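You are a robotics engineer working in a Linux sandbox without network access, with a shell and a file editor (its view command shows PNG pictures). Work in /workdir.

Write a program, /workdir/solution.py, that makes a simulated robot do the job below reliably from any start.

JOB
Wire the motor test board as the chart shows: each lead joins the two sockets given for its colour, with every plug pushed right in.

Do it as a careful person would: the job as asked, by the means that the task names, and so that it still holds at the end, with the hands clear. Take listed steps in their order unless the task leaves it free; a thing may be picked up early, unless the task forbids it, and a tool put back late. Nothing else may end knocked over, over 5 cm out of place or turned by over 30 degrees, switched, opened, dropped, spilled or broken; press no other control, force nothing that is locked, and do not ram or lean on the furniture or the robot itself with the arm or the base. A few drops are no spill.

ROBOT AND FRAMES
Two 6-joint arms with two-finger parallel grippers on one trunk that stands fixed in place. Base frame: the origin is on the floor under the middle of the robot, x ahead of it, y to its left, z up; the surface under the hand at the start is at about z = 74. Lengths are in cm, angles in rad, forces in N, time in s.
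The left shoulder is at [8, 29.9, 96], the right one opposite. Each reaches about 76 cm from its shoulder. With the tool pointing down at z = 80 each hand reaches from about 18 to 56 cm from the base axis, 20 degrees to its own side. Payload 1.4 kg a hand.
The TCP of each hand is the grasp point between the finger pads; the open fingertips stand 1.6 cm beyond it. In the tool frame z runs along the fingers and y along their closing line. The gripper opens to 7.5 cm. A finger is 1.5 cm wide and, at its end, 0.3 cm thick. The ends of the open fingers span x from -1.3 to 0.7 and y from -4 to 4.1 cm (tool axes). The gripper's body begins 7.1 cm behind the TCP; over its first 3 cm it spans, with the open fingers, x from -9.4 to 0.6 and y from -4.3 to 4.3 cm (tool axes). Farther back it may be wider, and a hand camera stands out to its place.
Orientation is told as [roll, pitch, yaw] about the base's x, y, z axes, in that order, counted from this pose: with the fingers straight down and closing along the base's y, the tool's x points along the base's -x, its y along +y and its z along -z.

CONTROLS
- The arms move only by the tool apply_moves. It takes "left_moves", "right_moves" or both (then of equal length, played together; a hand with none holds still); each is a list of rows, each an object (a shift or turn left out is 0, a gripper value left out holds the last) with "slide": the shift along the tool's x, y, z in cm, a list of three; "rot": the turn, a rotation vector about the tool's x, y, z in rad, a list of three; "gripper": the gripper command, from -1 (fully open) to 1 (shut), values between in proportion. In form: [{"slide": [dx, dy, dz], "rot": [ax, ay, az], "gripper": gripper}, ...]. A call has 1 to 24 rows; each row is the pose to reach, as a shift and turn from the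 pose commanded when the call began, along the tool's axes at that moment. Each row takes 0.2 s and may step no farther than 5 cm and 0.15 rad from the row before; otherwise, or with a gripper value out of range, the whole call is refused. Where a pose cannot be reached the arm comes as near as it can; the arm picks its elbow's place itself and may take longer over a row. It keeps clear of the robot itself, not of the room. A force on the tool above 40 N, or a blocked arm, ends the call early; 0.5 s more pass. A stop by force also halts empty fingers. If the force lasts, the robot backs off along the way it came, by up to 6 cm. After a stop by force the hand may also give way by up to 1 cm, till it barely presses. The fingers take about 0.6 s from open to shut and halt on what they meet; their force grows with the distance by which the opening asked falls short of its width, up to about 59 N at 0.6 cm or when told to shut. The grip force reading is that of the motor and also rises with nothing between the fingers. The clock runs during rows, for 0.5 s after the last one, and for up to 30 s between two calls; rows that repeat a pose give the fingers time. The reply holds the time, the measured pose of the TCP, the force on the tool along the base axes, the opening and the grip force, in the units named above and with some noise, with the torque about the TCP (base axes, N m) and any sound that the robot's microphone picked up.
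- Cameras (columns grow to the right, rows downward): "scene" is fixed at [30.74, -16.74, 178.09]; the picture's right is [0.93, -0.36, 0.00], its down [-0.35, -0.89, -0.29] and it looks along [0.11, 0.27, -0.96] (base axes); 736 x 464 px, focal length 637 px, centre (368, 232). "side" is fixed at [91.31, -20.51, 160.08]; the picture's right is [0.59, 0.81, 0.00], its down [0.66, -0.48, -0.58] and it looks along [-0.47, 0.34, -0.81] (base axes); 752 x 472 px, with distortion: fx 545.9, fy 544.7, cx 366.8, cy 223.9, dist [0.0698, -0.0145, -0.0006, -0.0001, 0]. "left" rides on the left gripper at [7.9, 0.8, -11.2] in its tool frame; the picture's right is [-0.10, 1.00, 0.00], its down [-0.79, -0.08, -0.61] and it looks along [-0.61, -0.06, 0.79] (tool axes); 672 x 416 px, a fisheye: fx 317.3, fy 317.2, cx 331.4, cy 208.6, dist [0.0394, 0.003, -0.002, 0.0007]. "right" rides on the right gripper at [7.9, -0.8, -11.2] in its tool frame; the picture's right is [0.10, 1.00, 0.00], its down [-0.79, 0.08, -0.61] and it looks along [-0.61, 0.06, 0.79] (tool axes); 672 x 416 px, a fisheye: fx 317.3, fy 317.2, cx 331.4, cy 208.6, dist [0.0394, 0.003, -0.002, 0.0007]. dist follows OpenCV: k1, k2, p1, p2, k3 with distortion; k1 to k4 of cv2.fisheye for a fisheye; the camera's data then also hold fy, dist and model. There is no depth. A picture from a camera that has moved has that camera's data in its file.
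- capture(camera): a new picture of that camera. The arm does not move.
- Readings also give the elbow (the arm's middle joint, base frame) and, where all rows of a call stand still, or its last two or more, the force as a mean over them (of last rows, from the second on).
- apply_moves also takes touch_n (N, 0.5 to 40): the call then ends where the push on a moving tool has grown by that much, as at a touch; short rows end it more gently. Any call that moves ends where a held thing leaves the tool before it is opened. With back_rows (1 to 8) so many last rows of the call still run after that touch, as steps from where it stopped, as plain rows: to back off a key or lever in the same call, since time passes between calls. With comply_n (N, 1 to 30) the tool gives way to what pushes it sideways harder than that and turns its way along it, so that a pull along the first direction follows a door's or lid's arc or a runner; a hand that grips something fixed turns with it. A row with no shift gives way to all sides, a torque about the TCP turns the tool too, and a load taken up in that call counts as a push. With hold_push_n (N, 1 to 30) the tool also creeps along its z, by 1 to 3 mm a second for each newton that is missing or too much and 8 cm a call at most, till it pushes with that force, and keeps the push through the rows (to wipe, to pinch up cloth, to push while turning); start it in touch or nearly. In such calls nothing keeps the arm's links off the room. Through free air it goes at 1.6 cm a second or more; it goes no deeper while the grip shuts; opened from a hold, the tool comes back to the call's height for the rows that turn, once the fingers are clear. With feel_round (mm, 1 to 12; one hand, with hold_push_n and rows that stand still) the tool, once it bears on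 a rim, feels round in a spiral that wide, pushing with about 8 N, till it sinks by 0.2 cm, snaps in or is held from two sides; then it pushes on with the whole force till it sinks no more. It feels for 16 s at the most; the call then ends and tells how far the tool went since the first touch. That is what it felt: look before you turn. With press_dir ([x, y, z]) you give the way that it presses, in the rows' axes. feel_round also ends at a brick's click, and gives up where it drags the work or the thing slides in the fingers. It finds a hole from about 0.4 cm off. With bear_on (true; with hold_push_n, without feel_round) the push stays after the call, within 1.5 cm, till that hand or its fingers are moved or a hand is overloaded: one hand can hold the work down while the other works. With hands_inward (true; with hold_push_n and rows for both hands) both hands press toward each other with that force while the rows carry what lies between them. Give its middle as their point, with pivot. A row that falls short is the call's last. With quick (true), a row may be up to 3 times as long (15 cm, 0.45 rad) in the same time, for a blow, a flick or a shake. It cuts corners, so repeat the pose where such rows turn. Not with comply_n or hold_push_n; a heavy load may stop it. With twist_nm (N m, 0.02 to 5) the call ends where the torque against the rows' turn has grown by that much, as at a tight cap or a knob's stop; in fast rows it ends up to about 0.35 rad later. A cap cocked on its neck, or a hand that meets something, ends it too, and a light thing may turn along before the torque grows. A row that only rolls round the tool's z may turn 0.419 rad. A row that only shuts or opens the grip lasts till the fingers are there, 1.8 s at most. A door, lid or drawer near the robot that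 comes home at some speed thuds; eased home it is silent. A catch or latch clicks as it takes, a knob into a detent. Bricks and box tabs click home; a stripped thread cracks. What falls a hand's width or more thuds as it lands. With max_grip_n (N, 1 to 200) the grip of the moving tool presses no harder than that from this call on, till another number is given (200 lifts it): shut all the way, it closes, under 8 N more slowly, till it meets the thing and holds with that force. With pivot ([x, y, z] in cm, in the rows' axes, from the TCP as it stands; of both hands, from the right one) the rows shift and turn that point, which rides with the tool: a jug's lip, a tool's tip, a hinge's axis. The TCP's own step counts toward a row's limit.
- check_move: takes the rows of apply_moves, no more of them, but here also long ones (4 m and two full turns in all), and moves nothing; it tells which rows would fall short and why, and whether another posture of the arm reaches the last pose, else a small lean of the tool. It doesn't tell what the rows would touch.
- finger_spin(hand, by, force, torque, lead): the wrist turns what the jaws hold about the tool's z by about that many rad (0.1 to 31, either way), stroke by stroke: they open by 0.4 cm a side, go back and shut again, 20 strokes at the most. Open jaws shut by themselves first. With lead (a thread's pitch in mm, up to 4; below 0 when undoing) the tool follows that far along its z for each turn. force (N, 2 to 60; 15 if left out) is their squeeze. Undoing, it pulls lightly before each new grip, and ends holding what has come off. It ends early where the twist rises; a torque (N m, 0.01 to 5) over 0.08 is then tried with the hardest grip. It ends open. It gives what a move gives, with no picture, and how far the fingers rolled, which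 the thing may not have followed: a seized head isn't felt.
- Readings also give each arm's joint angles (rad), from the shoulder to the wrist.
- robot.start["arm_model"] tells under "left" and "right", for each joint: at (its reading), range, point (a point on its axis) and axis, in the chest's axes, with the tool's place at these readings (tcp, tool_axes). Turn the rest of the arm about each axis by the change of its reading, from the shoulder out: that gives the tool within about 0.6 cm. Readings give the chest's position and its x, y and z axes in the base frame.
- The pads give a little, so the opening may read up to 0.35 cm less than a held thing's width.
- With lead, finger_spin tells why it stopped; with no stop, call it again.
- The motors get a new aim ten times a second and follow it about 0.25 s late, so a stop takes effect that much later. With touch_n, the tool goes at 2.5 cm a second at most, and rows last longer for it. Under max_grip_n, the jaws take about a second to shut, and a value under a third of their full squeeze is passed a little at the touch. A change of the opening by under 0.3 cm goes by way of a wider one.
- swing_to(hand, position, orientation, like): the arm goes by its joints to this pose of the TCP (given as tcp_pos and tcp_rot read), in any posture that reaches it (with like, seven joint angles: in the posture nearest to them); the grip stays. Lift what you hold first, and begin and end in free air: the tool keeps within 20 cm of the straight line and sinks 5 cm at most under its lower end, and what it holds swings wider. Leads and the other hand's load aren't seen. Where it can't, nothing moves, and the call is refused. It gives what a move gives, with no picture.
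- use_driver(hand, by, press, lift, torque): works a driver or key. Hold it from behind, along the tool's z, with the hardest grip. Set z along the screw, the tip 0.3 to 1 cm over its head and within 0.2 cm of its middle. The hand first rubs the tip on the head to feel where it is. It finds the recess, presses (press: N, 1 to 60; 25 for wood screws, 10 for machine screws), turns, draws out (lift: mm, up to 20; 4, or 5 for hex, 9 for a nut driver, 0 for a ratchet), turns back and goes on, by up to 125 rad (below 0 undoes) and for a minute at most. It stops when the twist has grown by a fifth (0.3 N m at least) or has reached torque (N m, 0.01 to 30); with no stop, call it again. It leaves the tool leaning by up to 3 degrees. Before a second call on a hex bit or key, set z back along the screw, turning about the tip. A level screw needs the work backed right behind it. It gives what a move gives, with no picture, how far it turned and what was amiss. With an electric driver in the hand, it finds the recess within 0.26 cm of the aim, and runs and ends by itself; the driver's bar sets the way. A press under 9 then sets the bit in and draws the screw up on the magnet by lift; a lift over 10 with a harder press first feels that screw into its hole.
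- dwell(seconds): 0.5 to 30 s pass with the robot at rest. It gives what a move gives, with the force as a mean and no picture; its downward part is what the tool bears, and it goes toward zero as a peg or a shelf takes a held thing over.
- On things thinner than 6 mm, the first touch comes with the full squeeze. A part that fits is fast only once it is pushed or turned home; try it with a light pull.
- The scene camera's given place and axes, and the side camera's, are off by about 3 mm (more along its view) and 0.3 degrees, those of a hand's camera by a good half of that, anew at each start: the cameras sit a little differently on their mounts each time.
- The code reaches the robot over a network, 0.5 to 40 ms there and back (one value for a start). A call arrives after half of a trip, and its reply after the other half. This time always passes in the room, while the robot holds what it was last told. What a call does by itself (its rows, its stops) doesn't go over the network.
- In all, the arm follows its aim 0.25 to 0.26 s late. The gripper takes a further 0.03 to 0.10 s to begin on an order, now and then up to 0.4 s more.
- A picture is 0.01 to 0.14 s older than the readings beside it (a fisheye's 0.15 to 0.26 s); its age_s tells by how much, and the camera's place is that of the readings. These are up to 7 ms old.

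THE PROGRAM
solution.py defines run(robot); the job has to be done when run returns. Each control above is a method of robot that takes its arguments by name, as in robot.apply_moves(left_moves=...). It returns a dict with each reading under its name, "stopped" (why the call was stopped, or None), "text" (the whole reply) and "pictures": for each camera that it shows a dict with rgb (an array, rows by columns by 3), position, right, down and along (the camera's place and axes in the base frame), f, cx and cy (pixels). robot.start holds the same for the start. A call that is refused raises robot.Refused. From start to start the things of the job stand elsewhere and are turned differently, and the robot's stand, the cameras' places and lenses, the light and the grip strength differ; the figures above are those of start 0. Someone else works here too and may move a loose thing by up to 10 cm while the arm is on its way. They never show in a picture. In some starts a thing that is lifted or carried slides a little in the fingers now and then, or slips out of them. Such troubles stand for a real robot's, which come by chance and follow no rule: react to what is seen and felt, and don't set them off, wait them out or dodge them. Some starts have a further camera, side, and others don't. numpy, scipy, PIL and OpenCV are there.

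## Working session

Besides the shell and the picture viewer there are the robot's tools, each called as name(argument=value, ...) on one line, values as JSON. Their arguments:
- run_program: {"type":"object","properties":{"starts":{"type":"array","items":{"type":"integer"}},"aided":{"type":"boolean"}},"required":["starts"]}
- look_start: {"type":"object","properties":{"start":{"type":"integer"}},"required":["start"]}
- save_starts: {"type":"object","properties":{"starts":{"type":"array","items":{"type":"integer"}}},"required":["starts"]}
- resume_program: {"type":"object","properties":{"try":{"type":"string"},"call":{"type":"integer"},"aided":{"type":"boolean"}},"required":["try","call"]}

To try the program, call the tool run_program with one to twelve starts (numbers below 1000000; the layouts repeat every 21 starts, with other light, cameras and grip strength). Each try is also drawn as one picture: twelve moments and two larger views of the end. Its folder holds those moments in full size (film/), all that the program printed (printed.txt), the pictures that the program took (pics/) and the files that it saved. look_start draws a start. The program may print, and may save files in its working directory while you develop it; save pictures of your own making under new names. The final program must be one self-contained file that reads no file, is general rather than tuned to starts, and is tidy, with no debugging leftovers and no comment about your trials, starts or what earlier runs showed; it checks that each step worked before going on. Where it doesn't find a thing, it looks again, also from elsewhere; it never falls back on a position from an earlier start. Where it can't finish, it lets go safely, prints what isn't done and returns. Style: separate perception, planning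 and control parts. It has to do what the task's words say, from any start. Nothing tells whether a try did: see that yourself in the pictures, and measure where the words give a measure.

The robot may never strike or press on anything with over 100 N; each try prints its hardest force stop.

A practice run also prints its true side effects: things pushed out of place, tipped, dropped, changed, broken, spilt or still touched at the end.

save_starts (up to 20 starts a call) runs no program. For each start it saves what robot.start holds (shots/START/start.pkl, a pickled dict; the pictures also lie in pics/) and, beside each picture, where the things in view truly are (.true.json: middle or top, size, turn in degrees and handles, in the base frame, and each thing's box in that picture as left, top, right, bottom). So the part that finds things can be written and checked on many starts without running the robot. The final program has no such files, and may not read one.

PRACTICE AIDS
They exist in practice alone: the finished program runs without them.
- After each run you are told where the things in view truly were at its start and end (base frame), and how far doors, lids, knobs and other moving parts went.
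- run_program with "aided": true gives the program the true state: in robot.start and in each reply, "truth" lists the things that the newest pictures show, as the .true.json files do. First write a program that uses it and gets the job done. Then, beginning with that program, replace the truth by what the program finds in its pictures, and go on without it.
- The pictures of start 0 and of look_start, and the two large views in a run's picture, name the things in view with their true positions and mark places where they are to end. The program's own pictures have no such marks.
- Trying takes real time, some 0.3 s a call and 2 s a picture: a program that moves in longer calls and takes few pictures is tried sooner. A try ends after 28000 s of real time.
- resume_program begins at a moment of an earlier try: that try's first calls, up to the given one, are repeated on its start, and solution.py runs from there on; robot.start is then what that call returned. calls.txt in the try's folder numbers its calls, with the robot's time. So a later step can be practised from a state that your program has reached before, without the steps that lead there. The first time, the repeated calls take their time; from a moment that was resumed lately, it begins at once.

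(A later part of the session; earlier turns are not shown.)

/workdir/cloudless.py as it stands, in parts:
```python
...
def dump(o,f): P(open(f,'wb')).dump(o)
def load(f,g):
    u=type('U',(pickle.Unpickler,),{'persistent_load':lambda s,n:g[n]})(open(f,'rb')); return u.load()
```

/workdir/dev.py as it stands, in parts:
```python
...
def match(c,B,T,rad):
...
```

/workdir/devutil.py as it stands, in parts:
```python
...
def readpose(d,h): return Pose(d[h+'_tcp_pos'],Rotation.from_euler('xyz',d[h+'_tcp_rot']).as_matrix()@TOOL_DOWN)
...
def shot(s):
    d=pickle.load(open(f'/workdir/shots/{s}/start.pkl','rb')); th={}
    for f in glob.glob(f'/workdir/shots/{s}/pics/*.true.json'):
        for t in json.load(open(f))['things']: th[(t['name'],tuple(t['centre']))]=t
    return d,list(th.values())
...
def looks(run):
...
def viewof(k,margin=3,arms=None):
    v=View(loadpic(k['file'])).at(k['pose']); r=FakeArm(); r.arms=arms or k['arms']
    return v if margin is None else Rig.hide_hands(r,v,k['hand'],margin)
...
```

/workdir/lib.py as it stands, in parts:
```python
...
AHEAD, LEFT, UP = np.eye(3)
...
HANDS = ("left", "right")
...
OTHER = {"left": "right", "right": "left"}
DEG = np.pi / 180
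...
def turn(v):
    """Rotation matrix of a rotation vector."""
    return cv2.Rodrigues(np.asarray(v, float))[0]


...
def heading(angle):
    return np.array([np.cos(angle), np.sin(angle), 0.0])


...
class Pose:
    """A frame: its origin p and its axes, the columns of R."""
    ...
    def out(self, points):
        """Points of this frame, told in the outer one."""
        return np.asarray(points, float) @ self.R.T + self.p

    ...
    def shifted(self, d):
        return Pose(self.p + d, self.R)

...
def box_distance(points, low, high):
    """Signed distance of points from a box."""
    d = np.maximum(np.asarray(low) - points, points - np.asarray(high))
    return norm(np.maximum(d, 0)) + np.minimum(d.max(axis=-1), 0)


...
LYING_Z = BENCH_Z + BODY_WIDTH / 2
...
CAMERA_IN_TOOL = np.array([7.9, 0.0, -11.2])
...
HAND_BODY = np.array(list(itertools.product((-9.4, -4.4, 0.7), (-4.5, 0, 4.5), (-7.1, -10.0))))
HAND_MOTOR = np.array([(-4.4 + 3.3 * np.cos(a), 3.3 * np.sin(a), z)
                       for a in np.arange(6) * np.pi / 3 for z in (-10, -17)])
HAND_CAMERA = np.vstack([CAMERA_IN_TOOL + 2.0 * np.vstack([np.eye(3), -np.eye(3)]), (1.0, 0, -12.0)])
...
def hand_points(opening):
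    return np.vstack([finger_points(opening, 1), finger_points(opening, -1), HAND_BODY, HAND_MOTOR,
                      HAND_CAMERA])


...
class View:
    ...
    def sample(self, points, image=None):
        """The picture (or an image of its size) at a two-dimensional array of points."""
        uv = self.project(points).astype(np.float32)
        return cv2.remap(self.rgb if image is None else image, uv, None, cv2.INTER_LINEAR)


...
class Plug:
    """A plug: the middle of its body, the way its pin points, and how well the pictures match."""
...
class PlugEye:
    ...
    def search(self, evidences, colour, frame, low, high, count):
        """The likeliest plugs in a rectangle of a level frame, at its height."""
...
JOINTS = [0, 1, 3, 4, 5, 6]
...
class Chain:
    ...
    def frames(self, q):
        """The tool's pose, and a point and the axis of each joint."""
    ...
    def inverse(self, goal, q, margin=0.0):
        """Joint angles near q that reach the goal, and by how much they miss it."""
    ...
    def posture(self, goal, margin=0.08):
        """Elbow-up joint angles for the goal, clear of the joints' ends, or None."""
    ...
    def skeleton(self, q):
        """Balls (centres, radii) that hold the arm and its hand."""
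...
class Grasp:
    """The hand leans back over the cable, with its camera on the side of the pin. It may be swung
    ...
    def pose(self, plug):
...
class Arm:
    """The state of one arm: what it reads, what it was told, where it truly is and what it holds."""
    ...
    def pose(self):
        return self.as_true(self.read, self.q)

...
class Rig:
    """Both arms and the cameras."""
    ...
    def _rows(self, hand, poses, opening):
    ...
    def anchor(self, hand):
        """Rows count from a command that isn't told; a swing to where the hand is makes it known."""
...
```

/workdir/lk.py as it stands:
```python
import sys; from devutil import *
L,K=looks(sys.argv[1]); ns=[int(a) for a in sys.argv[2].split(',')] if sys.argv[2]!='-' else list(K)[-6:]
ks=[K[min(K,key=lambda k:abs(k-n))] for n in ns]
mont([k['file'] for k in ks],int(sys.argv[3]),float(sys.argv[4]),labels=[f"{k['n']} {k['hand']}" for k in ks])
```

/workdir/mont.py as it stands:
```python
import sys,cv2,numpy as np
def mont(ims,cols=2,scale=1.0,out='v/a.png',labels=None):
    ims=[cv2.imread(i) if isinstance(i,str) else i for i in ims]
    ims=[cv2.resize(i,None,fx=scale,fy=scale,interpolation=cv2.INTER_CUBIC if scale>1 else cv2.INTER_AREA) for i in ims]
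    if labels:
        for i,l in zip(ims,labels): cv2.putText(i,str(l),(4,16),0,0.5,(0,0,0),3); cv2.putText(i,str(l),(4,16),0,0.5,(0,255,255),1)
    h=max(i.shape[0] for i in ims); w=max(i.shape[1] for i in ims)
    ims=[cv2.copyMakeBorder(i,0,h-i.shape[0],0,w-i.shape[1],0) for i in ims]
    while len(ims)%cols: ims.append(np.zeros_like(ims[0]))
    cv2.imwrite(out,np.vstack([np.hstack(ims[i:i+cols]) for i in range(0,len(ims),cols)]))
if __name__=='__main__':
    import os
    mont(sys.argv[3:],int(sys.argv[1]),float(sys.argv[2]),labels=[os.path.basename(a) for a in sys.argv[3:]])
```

View /workdir/v/a.png

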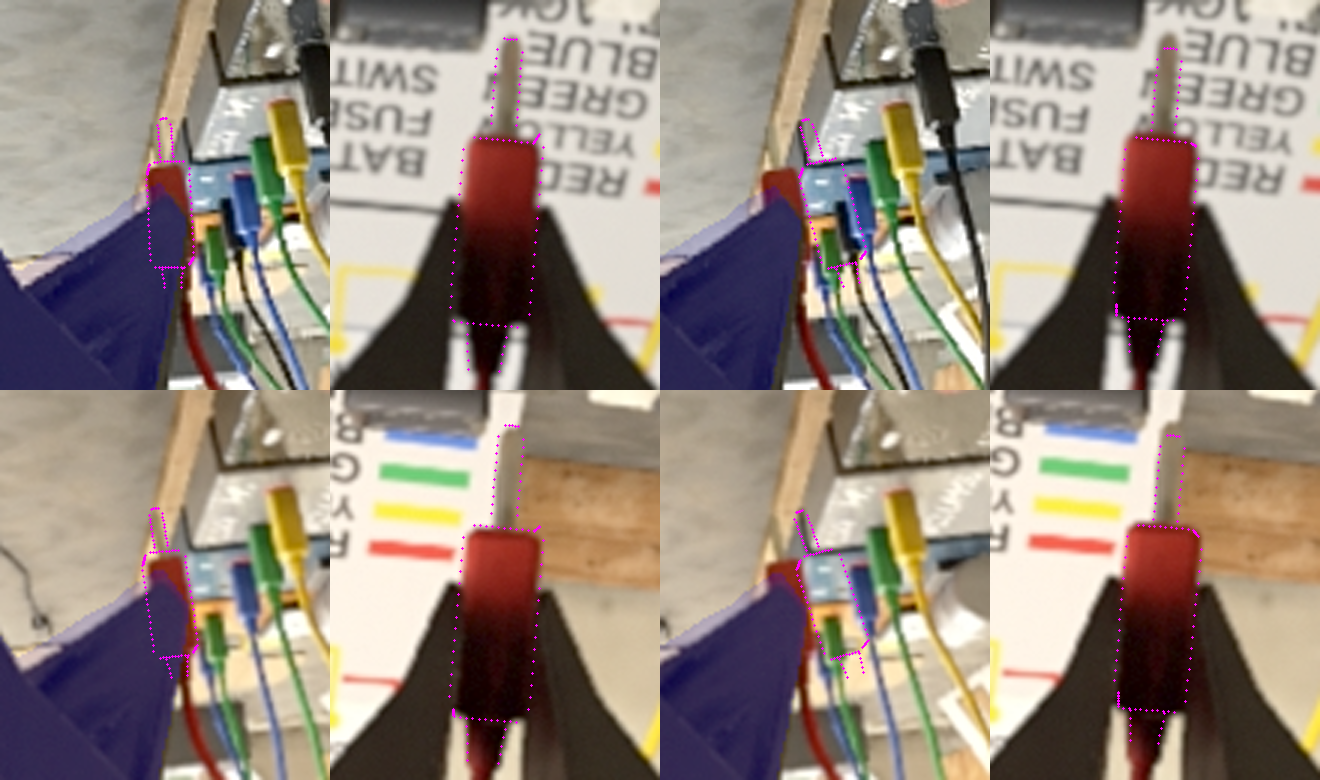

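```bash
cd /workdir; cat > /tmp/b1.py <<'E'
import sys; sys.path.insert(0,'/workdir')
from devutil import *
import re
np.set_printoptions(precision=1,suppress=True,linewidth=220)
for run in ['022_start51','022_start55']:
    d=glob.glob(f'/workdir/runs/{run}*')[0]; L=pickle.load(open(d+'/log.pkl','rb')); C={e[1]:e for e in L if e[0]=='call'}
    st=shot(int(run[9:])%21)[0]
    for l in open(d+'/notes.txt'):
        m=re.match(r'   ! (\d+) apply_moves None \["(\w+) hand out of reach.*row (\d+):',l)
        if not m: continue
        n,h,row=int(m[1]),m[2],int(m[3]); prev=max(k for k in C if k<n and C[k][2]!='capture'); rows=C[n][3][h+'_moves']
        p0=readpose(C[prev][4],h); arm=Arm(h,st); q=np.array(C[prev][4][h+'_joint angles'])[JOINTS]
        print(run,n,h,'row',row,'of',len(rows), 'other tcp',np.array(C[n][4][OTHER[h]+'_tcp_pos']))
        for i,r in enumerate(rows):
            P=p0*Pose(r['slide'],turn(r['rot'])); q,miss=arm.chain.inverse(P,q)
            if i in (row-2,row-1,len(rows)-1):
                t,pts,_=arm.chain.frames(q); print('    ',i+1,'tcp',P.p,'z',P.R[:,2],'x',P.R[:,0],'q',np.round(q,2).tolist(),'elbow',pts[2],'w1',pts[3],'w2',pts[4],'cam',P.out(CAMERA_IN_TOOL))
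print(st['arm_model']['left'])
E
python3 /tmp/b1.py
```

```text
022_start51 335 left row 13 of 17 other tcp [ 30.4 -12.7 102.6]
     12 tcp [19.2 23.4 84.5] z [ 0.   0.4 -0.9] x [-0.2  0.9  0.4] q [0.89, 0.17, 2.39, 0.92, 1.85, -0.38] elbow [ 10.  25. 122.] w1 [ 21.6  10.6 104.8] w2 [22.4  9.6 96.6] cam [17.1 25.6 97.9]
     13 tcp [18.2 23.9 83. ] z [ 0.   0.5 -0.9] x [-0.1  0.9  0.5] q [0.95, 0.23, 2.45, 0.86, 1.85, -0.43] elbow [ 10.6  23.5 121.7] w1 [ 20.1  10.1 102.6] w2 [20.6  9.4 94.3] cam [16.9 25.7 96.5]
     17 tcp [16.6 24.8 80.6] z [ 0.   0.5 -0.9] x [0.  0.9 0.5] q [1.05, 0.34, 2.51, 0.76, 1.86, -0.5] elbow [ 11.3  20.6 120.9] w1 [17.6  9.5 99.2] w2 [17.7  9.4 90.8] cam [16.6 25.7 94.3]
022_start55 187 right row 15 of 19 other tcp [37.1  8.3 79.4]
     14 tcp [ 20.9 -14.9  84. ] z [ 0.1 -0.4 -0.9] x [-0.1 -0.9  0.4] q [1.09, 0.42, 2.08, 1.0, 1.86, -0.35] elbow [ 11.9 -18.8 120.1] w1 [ 21.   -1.6 104.1] w2 [21.5 -0.5 95.8] cam [ 19.  -17.2  97.4]
     15 tcp [ 20.5 -14.3  82.7] z [ 0.1 -0.5 -0.9] x [ 0.  -0.9  0.5] q [1.13, 0.49, 2.07, 0.98, 1.86, -0.41] elbow [ 12.1 -17.  119.3] w1 [ 20.   -0.3 102.2] w2 [20.3  0.5 93.8] cam [ 19.4 -16.2  96.2]
     19 tcp [ 20.  -13.5  80.7] z [ 0.1 -0.5 -0.9] x [ 0.2 -0.8  0.5] q [1.19, 0.6, 2.04, 0.96, 1.87, -0.51] elbow [ 12.2 -14.3 117.8] w1 [18.5  1.6 99.3] w2 [18.6  1.9 90.9] cam [ 20.  -14.5  94.4]
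022_start55 261 right row 10 of 12 other tcp [27.2 12.  78.4]
     9 tcp [18.7 -7.5 81.4] z [-0.4  0.3 -0.9] x [-0.7  0.5  0.5] q [0.61, 0.39, 2.28, 0.65, 1.11, 1.21] elbow [ 15.9 -23.  120.4] w1 [ 29.3 -13.5 101.3] w2 [ 31.4 -12.1  93.3] cam [17.4 -6.4 95. ]
     10 tcp [18.3 -7.1 80.3] z [-0.4  0.3 -0.9] x [-0.7  0.5  0.5] q [0.62, 0.45, 2.29, 0.6, 1.07, 1.24] elbow [ 16.9 -22.2 119.8] w1 [ 29.3 -13.5  99.6] w2 [ 31.3 -12.1  91.6] cam [17.7 -6.  93.9]
     12 tcp [18.3 -7.1 80.3] z [-0.4  0.3 -0.9] x [-0.7  0.5  0.5] q [0.62, 0.45, 2.29, 0.6, 1.07, 1.24] elbow [ 16.9 -22.2 119.8] w1 [ 29.3 -13.5  99.6] w2 [ 31.3 -12.1  91.6] cam [17.7 -6.  93.9]
022_start55 296 right row 21 of 24 other tcp [24.6 14.  77.8]
     20 tcp [26.3 -8.  86. ] z [ 0.4 -0.  -0.9] x [ 0.6 -0.7  0.3] q [1.2, 0.18, 2.29, 0.54, 2.02, -1.18] elbow [  8.4 -23.8 122. ] w1 [ 15.7  -5.1 106.7] w2 [17.5 -0.5 99.9] cam [ 26.2 -13.1  98.7]
     21 tcp [26.3 -7.6 85.2] z [ 0.5 -0.  -0.9] x [ 0.7 -0.6  0.4] q [1.21, 0.2, 2.32, 0.48, 2.03, -1.29] elbow [  8.5 -23.3 121.9] w1 [ 15.3  -5.3 105.5] w2 [17.  -0.6 98.8] cam [ 26.6 -12.1  98.1]
     24 tcp [26.4 -6.6 82.6] z [ 0.5 -0.  -0.9] x [ 0.8 -0.3  0.5] q [1.24, 0.27, 2.41, 0.31, 2.06, -1.63] elbow [  8.9 -21.5 121.5] w1 [ 14.2  -6.  102.3] w2 [15.8 -1.2 95.6] cam [27.4 -8.7 96.1]
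022_start55 413 right row 18 of 24 other tcp [29.6 15.5 78.5]
     17 tcp [ 24.1 -10.3  85.2] z [ 0.3 -0.3 -0.9] x [ 0.3 -0.9  0.4] q [1.2, 0.35, 2.1, 0.84, 2.01, -0.73] elbow [ 10.  -19.7 120.8] w1 [ 17.4  -0.9 105.7] w2 [18.4  1.8 97.8] cam [ 22.7 -14.   98.4]
     18 tcp [ 24.  -10.1  84.2] z [ 0.4 -0.3 -0.9] x [ 0.4 -0.8  0.4] q [1.23, 0.38, 2.12, 0.8, 2.02, -0.82] elbow [ 10.  -18.8 120.5] w1 [ 16.6  -0.6 104.4] w2 [17.5  1.9 96.4] cam [ 23.2 -13.2  97.5]
     24 tcp [23.7 -9.  80.6] z [ 0.4 -0.3 -0.9] x [ 0.7 -0.5  0.5] q [1.31, 0.5, 2.18, 0.67, 2.08, -1.15] elbow [  9.8 -15.8 119.1] w1 [14.  -0.2 99.7] w2 [14.6  2.  91.6] cam [24.4 -9.5 94.3]
022_start55 448 right row 19 of 24 other tcp [26.  13.  78.6]
     18 tcp [ 26.2 -12.2  85.7] z [ 0.4 -0.2 -0.9] x [ 0.4 -0.8  0.4] q [1.13, 0.19, 2.28, 0.66, 2.04, -0.99] elbow [  9.  -23.6 121.9] w1 [ 17.4  -5.7 106.3] w2 [19.1 -2.  99. ] cam [ 25.1 -16.7  98.6]
     19 tcp [ 26.2 -12.1  84.8] z [ 0.4 -0.2 -0.9] x [ 0.5 -0.7  0.4] q [1.15, 0.22, 2.32, 0.61, 2.05, -1.09] elbow [  9.1 -23.  121.8] w1 [ 16.8  -5.7 105.1] w2 [18.4 -2.1 97.7] cam [ 25.6 -15.9  97.9]
     24 tcp [ 26.2 -11.3  80.5] z [ 0.5 -0.2 -0.9] x [ 0.8 -0.3  0.5] q [1.22, 0.34, 2.46, 0.34, 2.12, -1.57] elbow [  9.7 -19.8 120.8] w1 [14.5 -6.9 99.7] w2 [15.8 -3.2 92.3] cam [ 27.  -11.5  94.2]
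022_start55 611 left row 21 of 24 other tcp [ 25.9 -16.1 102.2]
     20 tcp [23.9  6.9 85.8] z [ 0.4  0.1 -0.9] x [0.7 0.6 0.4] q [1.3, 0.23, 2.24, 0.63, 2.03, -1.14] elbow [  8.2  22.4 121.7] w1 [ 13.6   3.1 106.4] w2 [14.8 -1.1 99.2] cam [24.3 11.1 98.8]
     21 tcp [23.8  6.4 84.9] z [ 0.5  0.1 -0.9] x [0.7 0.5 0.4] q [1.32, 0.25, 2.27, 0.58, 2.04, -1.24] elbow [  8.1  21.8 121.6] w1 [ 13.    3.2 105.3] w2 [14.1 -1.  98.1] cam [24.5 10.  98.1]
     24 tcp [23.3  5.1 82.3] z [ 0.5  0.1 -0.9] x [0.8 0.2 0.5] q [1.37, 0.32, 2.35, 0.42, 2.08, -1.56] elbow [  8.   19.9 121. ] w1 [ 11.3   3.7 102. ] w2 [12.2 -0.6 94.8] cam [24.5  6.2 95.9]
022_start55 665 left row 21 of 24 other tcp [ 25.8 -16.3 102.2]
     20 tcp [23.9  6.9 85.7] z [ 0.4  0.1 -0.9] x [0.7 0.7 0.4] q [1.3, 0.23, 2.23, 0.64, 2.03, -1.12] elbow [  8.2  22.2 121.7] w1 [ 13.7   2.9 106.4] w2 [14.8 -1.2 99.1] cam [24.2 11.1 98.8]
     21 tcp [23.7  6.5 84.9] z [ 0.4  0.1 -0.9] x [0.7 0.6 0.4] q [1.32, 0.25, 2.26, 0.59, 2.04, -1.22] elbow [  8.2  21.6 121.5] w1 [ 13.    2.9 105.3] w2 [14.1 -1.1 98. ] cam [24.4  9.9 98.1]
     24 tcp [23.2  5.1 82.3] z [ 0.5  0.1 -0.9] x [0.8 0.2 0.5] q [1.37, 0.33, 2.33, 0.44, 2.08, -1.54] elbow [  8.   19.7 121. ] w1 [ 11.3   3.4 102. ] w2 [12.2 -0.8 94.8] cam [24.4  6.2 95.9]
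{'at': [0.71908, 0.20822, 0.0, 1.431, 1.50884, 1.57446, 0.71716], 'range': [[-2.58309, 3.01942], [-1.53589, 2.05949], [0.0, 0.0], [0.03491, 3.05433], [-1.53589, 1.53589], [0.03491, 3.10669], [-2.05949, 2.05949]], 'point': [[6.0, 30.0, -4.09], [7.5, 28.68, 0.0], [7.5, 28.68, 0.0], [11.61, 25.08, 25.83], [30.31, 8.71, 30.14], [33.25, 6.15, 22.71], [30.27, 8.77, 19.21]], 'axis': [[0.0, 0.0, -1.0], [0.6587, 0.7524, 0.0], [0.0, 0.0, 0.0], [0.6587, 0.7524, 0.0], [0.6587, 0.7524, 0.0], [0.7524, -0.6587, -0.0065], [0.0025, -0.007, 1.0]], 'slides': [False, False, False, False, False, False, False], 'tcp': [25.83, 8.87, 6.12], 'tool_axes': [[-1.0, 0.002, 0.0025], [0.002, 1.0, 0.007], [-0.0025, 0.007, -1.0]]}
```

```bash
cd /workdir; cat > mode.txt <<'E'
rig=Rig(spy); rng=np.random.default_rng(int(time.time())); out=[]
for hand in HANDS: rig.anchor(hand)
hand='left'; arm=rig.arms[hand]
while len(out)<220:
    yaw=rng.uniform(-np.pi,np.pi); lean=rng.choice([10,30,30,60])*DEG
    xy=np.array([rng.uniform(13,30),rng.uniform(-12,36)])
    plug=Plug('red',np.r_[xy,LYING_Z],heading(yaw)); low=Grasp(lean,0,rng.uniform(-16,16)*DEG).pose(plug)
    poses=[low.shifted(r*UP) for r in np.r_[np.arange(18,-.1,-1.0)]]
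    q=arm.chain.posture(poses[0],0.05)
    if q is None: continue
    qs=[]
    for P in poses:
        q,miss=arm.chain.inverse(P,q,0.03)
        if miss>0.05: break
        qs.append(q)
    if len(qs)<8: continue
    poses=poses[:len(qs)]
    try: r=spy.r.check_move(left_moves=rig._rows(hand,poses,None))
    except spy.Refused as e: print(e); continue
    out.append(([(P.p,P.R) for P in poses],qs,r['text']))
pickle.dump(out,open('body.pkl','wb'))
for o in out[:3]: print(o[2][:300])
E
```

```text
(no output)
```

run_program(starts=[0])

```text
start 0: the program ran to its end; ended at 7 s after 222 calls; force stops 0; side effects: none; picture: runs/023_start0/film.png
truly, at the start (base frame, cm): blue test lead middle [30.0, 13.4, 74.3]; blue plug middle [31.4, 32.3, 74.6], turned -92.0 degrees; blue plug middle [28.5, -5.6, 74.6], turned -152.0 degrees; red test lead middle [33.9, 7.3, 74.3]; red plug middle [33.6, 26.2, 74.6], turned -66.0 degrees; red plug middle [32.8, -11.7, 74.6], turned -111.0 degrees; black test lead middle [37.7, 16.9, 74.3]; black plug middle [35.5, 35.8, 74.6], turned -68.0 degrees; black plug middle [39.0, -2.0, 74.6], turned -84.0 degrees; yellow test lead middle [40.7, 6.6, 74.3]; yellow plug middle [41.3, 25.6, 74.6], turned -89.0 degrees; yellow plug middle [39.7, -12.4, 74.6], turned -101.0 degrees; green test lead middle [45.6, 3.8, 74.3]; green plug middle [45.5, 22.8, 74.6], turned -62.0 degrees; green plug middle [45.4, -15.2, 74.6], turned -92.0 degrees; brown mailer left front ear middle [32.3, -35.9, 74.1], turned to -0.0 degrees (shut 90.0, open 0.0)
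truly, at the end (base frame, cm): blue test lead middle [30.0, 13.4, 74.3]; blue plug middle [31.4, 32.3, 74.6], turned -92.0 degrees; blue plug middle [28.5, -5.6, 74.6], turned -152.0 degrees; red test lead middle [33.9, 7.3, 74.3]; red plug middle [33.6, 26.2, 74.6], turned -66.0 degrees; red plug middle [32.8, -11.7, 74.6], turned -111.0 degrees; black test lead middle [37.7, 16.9, 74.3]; black plug middle [35.5, 35.8, 74.6], turned -68.0 degrees; black plug middle [39.0, -2.0, 74.6], turned -84.0 degrees; yellow test lead middle [40.7, 6.6, 74.3]; yellow plug middle [41.3, 25.6, 74.6], turned -89.0 degrees; yellow plug middle [39.7, -12.4, 74.6], turned -101.0 degrees; green test lead middle [45.6, 3.8, 74.3]; green plug middle [45.5, 22.8, 74.6], turned -62.0 degrees; green plug middle [45.4, -15.2, 74.6], turned -92.0 degrees; brown mailer left front ear middle [32.3, -35.9, 74.1], turned to -0.0 degrees (shut 90.0, open 0.0)
truly, parts that move: brown mailer left front ear turns from 90 (shut) to 0 (open) degrees: -0 at the start, -0 to -0 on the way, -0 at the end
left hand would fall short: row 8, 9, 10, 11, 12, 13, 14, 15, 16, 17, 18, 19 (row 8: the arm would meet the robot's body; short by 0.9 cm and 0.0 rad; no clear posture reaches the last pose from here)
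every row is in reach
left hand would fall short: row 14, 15, 16, 17, 18, 19 (row 14: the arm would meet the robot's body; short by 1.0 cm and 0.0 rad; no clear posture reaches the last pose from here; it does with the tool turned by [0.105, 0.244, 0.052] rad about the base axes)
```

```bash
cd /workdir; mv mode.txt old/mode_body.txt; cat > /tmp/b2.py <<'E'
import sys; sys.path.insert(0,'/workdir')
from devutil import *
import re,collections
D=pickle.load(open('/workdir/runs/023_start0/body.pkl','rb')); st=shot(0)[0]; arm=Arm('left',st)
print(collections.Counter(re.sub(r'[\d.]+','',re.search(r'\(row \d+: ([^;]*)',t)[1]) if 'short' in t else t for _,_,t in D))
ok=[];bad=[]
for poses,qs,t in D:
    m=re.search(r'\(row (\d+): ([^;]*)',t)
    if not m: ok+=[qs[-1],qs[len(qs)//2]]; continue
    r=int(m[1])
    if r>1: ok.append(qs[r-2])
    if 'body' in m[2] and r>1: bad.append(qs[r-1])
def pts(q):
    tool,P,_=arm.chain.frames(q); return dict(cam=tool.out(CAMERA_IN_TOOL),w2=P[4],w1=P[3],mot=tool.out((-4.4,0,-13)),body=tool.out((-6.8,0,-7.5)),tip=tool.p)
pickle.dump((ok,bad),open('/tmp/body.pkl','wb'))
np.set_printoptions(precision=1,suppress=True,linewidth=220)
for q in bad[:60]:
    p=pts(q); k=min(p,key=lambda k:p[k][0]+max(0,p[k][2]-95)); print(k,p[k],end=' | ')
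print(len(ok),len(bad))
E
python3 /tmp/b2.py
```

```text
Counter({"the arm would meet the robot's body": 134, 'every row is in reach': 72, 'joint  at its end ( is at the shoulder)': 14})
body [16.   2.4 89.8] | body [22.5 -4.4 86.9] | body [18.6  7.7 87.9] | tip [14.5 13.9 86.7] | body [18.3 22.9 93.9] | tip [15.4 31.  87.7] | mot [20.6 17.3 93.4] | cam [ 12.5 -10.5  99.1] | tip [16.6 15.9 88. ] | tip [17.6 16.9 86.9] | tip [18.2 27.7 92.7] | tip [16.7 28.1 92.9] | body [21.8  7.9 87.9] | cam [ 9.7  0.6 99.1] | mot [18.6 27.9 95.8] | tip [21.4 23.4 88.7] | cam [15.1 19.5 95.1] | tip [20.3  1.2 86.7] | body [17.   8.6 91.9] | w2 [ 9.1 10.3 94.1] | tip [16.4 32.6 86.7] | body [18.3 -3.6 88.9] | body [13.  13.6 90.9] | body [15.5 -9.5 90. ] | mot [21.3 44.4 94.8] | w2 [13.2  3.6 94.2] | body [16.7 -1.5 89.9] | mot [13.7  3.5 95.8] | tip [13.8 18.8 87.9] | tip [15.9 18.9 88. ] | mot [17.5 -3.  93.7] | body [ 9.9 -2.6 92.9] | mot [19.1  7.3 94.8] | mot [11.9  6.8 94.8] | mot [ 11.4 -10.8  95.7] | body [17.8 24.7 95.8] | body [20.1  6.7 87.9] | tip [16.8 25.8 89.9] | tip [17.8  9.9 85.9] | body [ 7.6 -6.6 89.8] | body [21.3 -2.8 87.9] | tip [16.4 14.4 87.8] | body [ 8.9  5.7 94. ] | tip [16.8  4.9 86.7] | cam [16.1 -5.5 98.1] | mot [18.7 20.7 94.8] | tip [17.  24.9 87.9] | body [ 8.2  3.3 94. ] | cam [ 10.1   9.9 100. ] | tip [14.8 11.7 87.8] | cam [ 12.9  25.6 100. ] | w2 [ 6.6  2.7 96.2] | mot [13.3 10.3 94.8] | mot [15.2 -3.9 94.8] | body [15.4 10.  92.9] | tip [15.  21.5 87.8] | tip [14.5  6.3 86.7] | tip [20.1 21.7 85.8] | body [ 8.4  0.6 90.9] | cam [17.6 20.4 95.3] | 244 100
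```

```bash
cd /workdir; cat > /tmp/b3.py <<'E'
import sys; sys.path.insert(0,'/workdir')
from devutil import *
from scipy.optimize import differential_evolution
ok,bad=pickle.load(open('/tmp/body.pkl','rb')); arm=Arm('left',shot(0)[0])
S=[[arm.chain.skeleton(q) for q in qs] for qs in (ok,bad)]
P=[np.array([s[0] for s in x]) for x in S]; R=S[0][0][1]
def dist(x,p,r):
    d=box_distance(p,(-30,-60,0),(x[0],60,x[1]))-r
    d=np.minimum(d,box_distance(np.abs(p-(6,0,0)),(-9,30-x[3],0),(x[2],30+x[3],x[4]))-r+1000*(np.arange(len(r))<7))
    return d
def f(x):
    a,b=(dist(x,p,R).min(1) for p in P); return np.maximum(-a,0).sum()+np.maximum(b,0).sum()
r=differential_evolution(f,[(8,22),(80,92),(2,14),(2,14),(88,104)],seed=1,maxiter=60); print(r.x,r.fun)
a,b=(dist(r.x,p,R) for p in P); print(np.sort(a.min(1))[:25]); print(np.sort(b.min(1))[::-1][:25])
print(np.argmin(a,1)[np.argsort(a.min(1))[:25]]); print(np.argmin(b,1)[np.argsort(-b.min(1))[:25]])
for k in range(len(R)):
    m=np.argmin(b,1)==k
    if m.any(): print(k,R[k],m.sum(),np.percentile(b[m,k],[0,50,100]).round(1), 'ok min',a[:,k].min().round(1))
E
python3 /tmp/b3.py
```

```text
[17.099 85.575  6.144  7.552 98.618] 51.35521319133528
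[-2.05  -2.05  -1.811 -1.525 -1.525 -1.34  -1.204 -1.047 -1.047 -1.047 -1.047 -1.046 -0.993 -0.949 -0.925 -0.925 -0.87  -0.861 -0.861 -0.857 -0.689 -0.669 -0.669 -0.523 -0.523]
[1.723 1.53  1.447 1.407 1.072 0.971 0.961 0.865 0.832 0.746 0.741 0.741 0.7   0.682 0.662 0.662 0.614 0.59  0.504 0.497 0.472 0.456 0.333 0.304 0.298]
[ 9  9  9  9  9  9 15  9  9  9  9  9  9  9  9  9  9  9  9  8  8 18 18  9  9]
[12 13 12 14 14 15 13  9 14  9  9 15 14 13 14  9 15 11  9 15  9 15 15 15 15]
9 1.3 29 [-2.  -0.8  0.9] ok min -2.1
10 2.0 20 [-1.3 -0.3  0. ] ok min -0.8
11 3.0 5 [-1.2 -0.7  0.6] ok min -0.2
12 3.4 2 [1.4 1.6 1.7] ok min -0.1
13 3.4 4 [-0.3  0.8  1.5] ok min -0.1
14 3.4 15 [-0.8  0.2  1.4] ok min -0.2
15 3.4 23 [-1.8 -0.1  1. ] ok min -1.2
18 2.5 2 [-0.9 -0.5 -0. ] ok min -0.7
```

```bash
cd /workdir; cat > /tmp/b4.py <<'E'
import sys; sys.path.insert(0,'/workdir')
from devutil import *
from scipy.optimize import differential_evolution
ok,bad=pickle.load(open('/tmp/body.pkl','rb')); arm=Arm('left',shot(0)[0])
H=hand_points(7.5)
names=['f']*56+['body']*len(HAND_BODY)+['mot']*len(HAND_MOTOR)+['cam']*len(HAND_CAMERA)+['w1','w2']
def pts(q):
    t,P,_=arm.chain.frames(q); return np.vstack([t.out(H),P[3],P[4]])
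P=[np.array([pts(q) for q in qs]) for qs in (ok,bad)]
def dist(x,p):
    r=np.r_[np.zeros(len(H)),x[6],x[6]]
    d=box_distance(p,(-30,-60,0),(x[0],60,x[1]))-r
    d2=np.hypot(p[...,0]-x[4],np.abs(p[...,1])-30)-x[2]; d2=np.maximum(d2,p[...,2]-x[3])
    return np.minimum(d,d2-r)-x[5]
def f(x):
    a,b=(dist(x,p).min(1) for p in P); return np.maximum(-a,0).sum()+np.maximum(b,0).sum()
r=differential_evolution(f,[(8,22),(78,92),(2,14),(88,110),(3,9),(0,5),(2,7)],seed=1,maxiter=80); print(r.x,r.fun)
a,b=(dist(r.x,p) for p in P)
np.set_printoptions(precision=1,suppress=True,linewidth=220)
for i in np.argsort(a.min(1))[:12]: k=a[i].argmin(); print('ok ',a[i,k].round(1),names[k],H[k] if k<len(H) else '',P[0][i,k])
for i in np.argsort(-b.min(1))[:12]: k=b[i].argmin(); print('bad',b[i,k].round(1),names[k],H[k] if k<len(H) else '',P[1][i,k])
E
python3 /tmp/b4.py
```

```text
[16.46  85.885  9.507 96.082  3.     0.025  5.234] 2.6063947858568284
ok  -0.7 f [-9.4  6.3 -7. ] [11.3 26.9 87.3]
ok  -0.4 f [-9.4  6.3 -7. ] [11.6 26.8 89.3]
ok  -0.2 body [ -9.4  -4.5 -10. ] [14.7 10.9 85.8]
ok  -0.1 f [ 0.7 -6.3 -5.6] [16.4 29.5 84.2]
ok  -0.1 f [-9.3  6.3 -5.6] [15.8 37.3 85.8]
ok  -0.1 f [-9.4 -6.3 -7. ] [16.4  1.1 85.6]
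ok  -0.0 f [0.7 4.  1.4] [16.3 -7.  85.9]
ok  -0.0 f [0.7 4.3 0. ] [12.4 28.4 94.8]
ok  -0.0 f [-9.4 -6.3 -7. ] [16.5 26.2 82. ]
ok  -0.0 f [-9.3 -6.3 -5.6] [13.1 -2.  85.9]
ok  0.0 f [-0.5  3.8  1.4] [16.5 23.2 85.9]
ok  0.0 f [ 0.7  4.9 -2. ] [16.5 25.9 85.2]
bad 0.3 f [-7.  -6.  -4.9] [12.4 27.2 93. ]
bad 0.2 f [-5.  -5.5 -3.7] [16.7 -4.2 85.5]
bad 0.2 f [0.7 4.  1.4] [16.7 34.7 85.8]
bad 0.1 f [-9.3 -6.3 -5.6] [15.1  0.  86. ]
bad 0.1 f [-9.3 -6.3 -5.6] [14.8  1.7 86. ]
bad 0.1 f [-9.4 -6.3 -7. ] [ 5.4 20.7 89.6]
bad 0.0 f [-0.5  4.   1.4] [13.1 34.2 85.9]
bad 0.0 f [ 0.7  6.  -4.9] [12.5 28.7 95.6]
bad 0.0 f [-0.5  3.8  1.4] [16.5 13.1 85.6]
bad 0.0 f [-0.5  4.   1.4] [14.5 21.  85.9]
bad -0.0 f [-9.3  6.3 -5.6] [14.1 27.  85.9]
bad -0.0 f [0.7 4.  1.4] [16.5 10.8 85. ]
```

```bash
cd /workdir; ls runs/022_start55/film; python3 lk.py 022_start55 145,146,164,165 2 1.0
```

```text
00_0s.png
01_34s.png
02_76s.png
03_111s.png
04_165s.png
05_234s.png
06_330s.png
07_458s.png
08_636s.png
09_748s.png
10_876s.png
11_1019s.png
```

View /workdir/v/a.png

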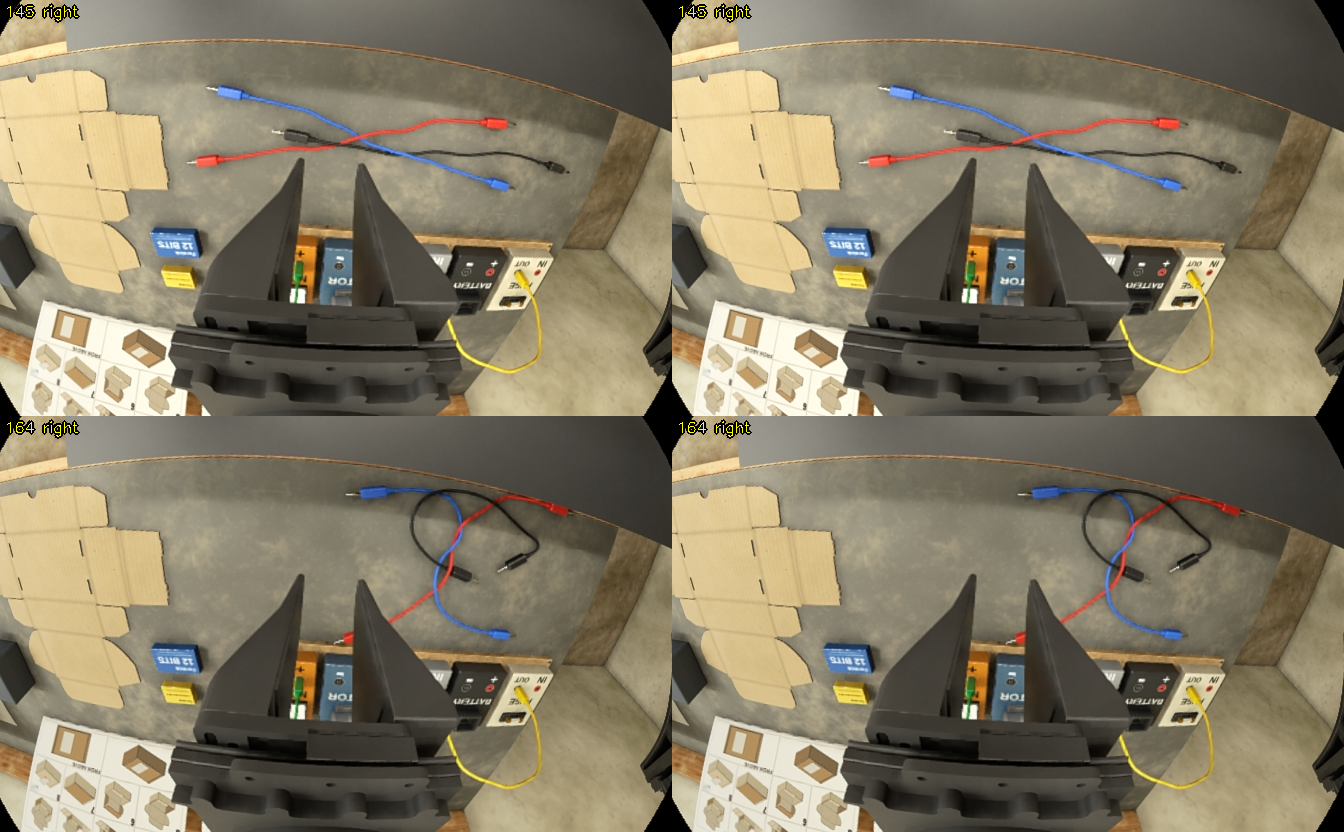

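```bash
cd /workdir; cat > /tmp/z.py <<'E'
import sys; sys.path.insert(0,'/workdir')
from devutil import *
L,K=looks('022_start55'); ims=[]
for n in (144,145):
    k=K[n]; v=viewof(k,None); x,y=np.meshgrid(np.arange(32,23,-.03),np.arange(-3,-25,-.03),indexing='ij')
    ims.append(v.sample(np.dstack([x,y,0*x+74.3]))[...,::-1])
cv2.imwrite('/workdir/v/a.png',np.vstack(ims))
E
python3 /tmp/z.py
```

```text
(no output)
```

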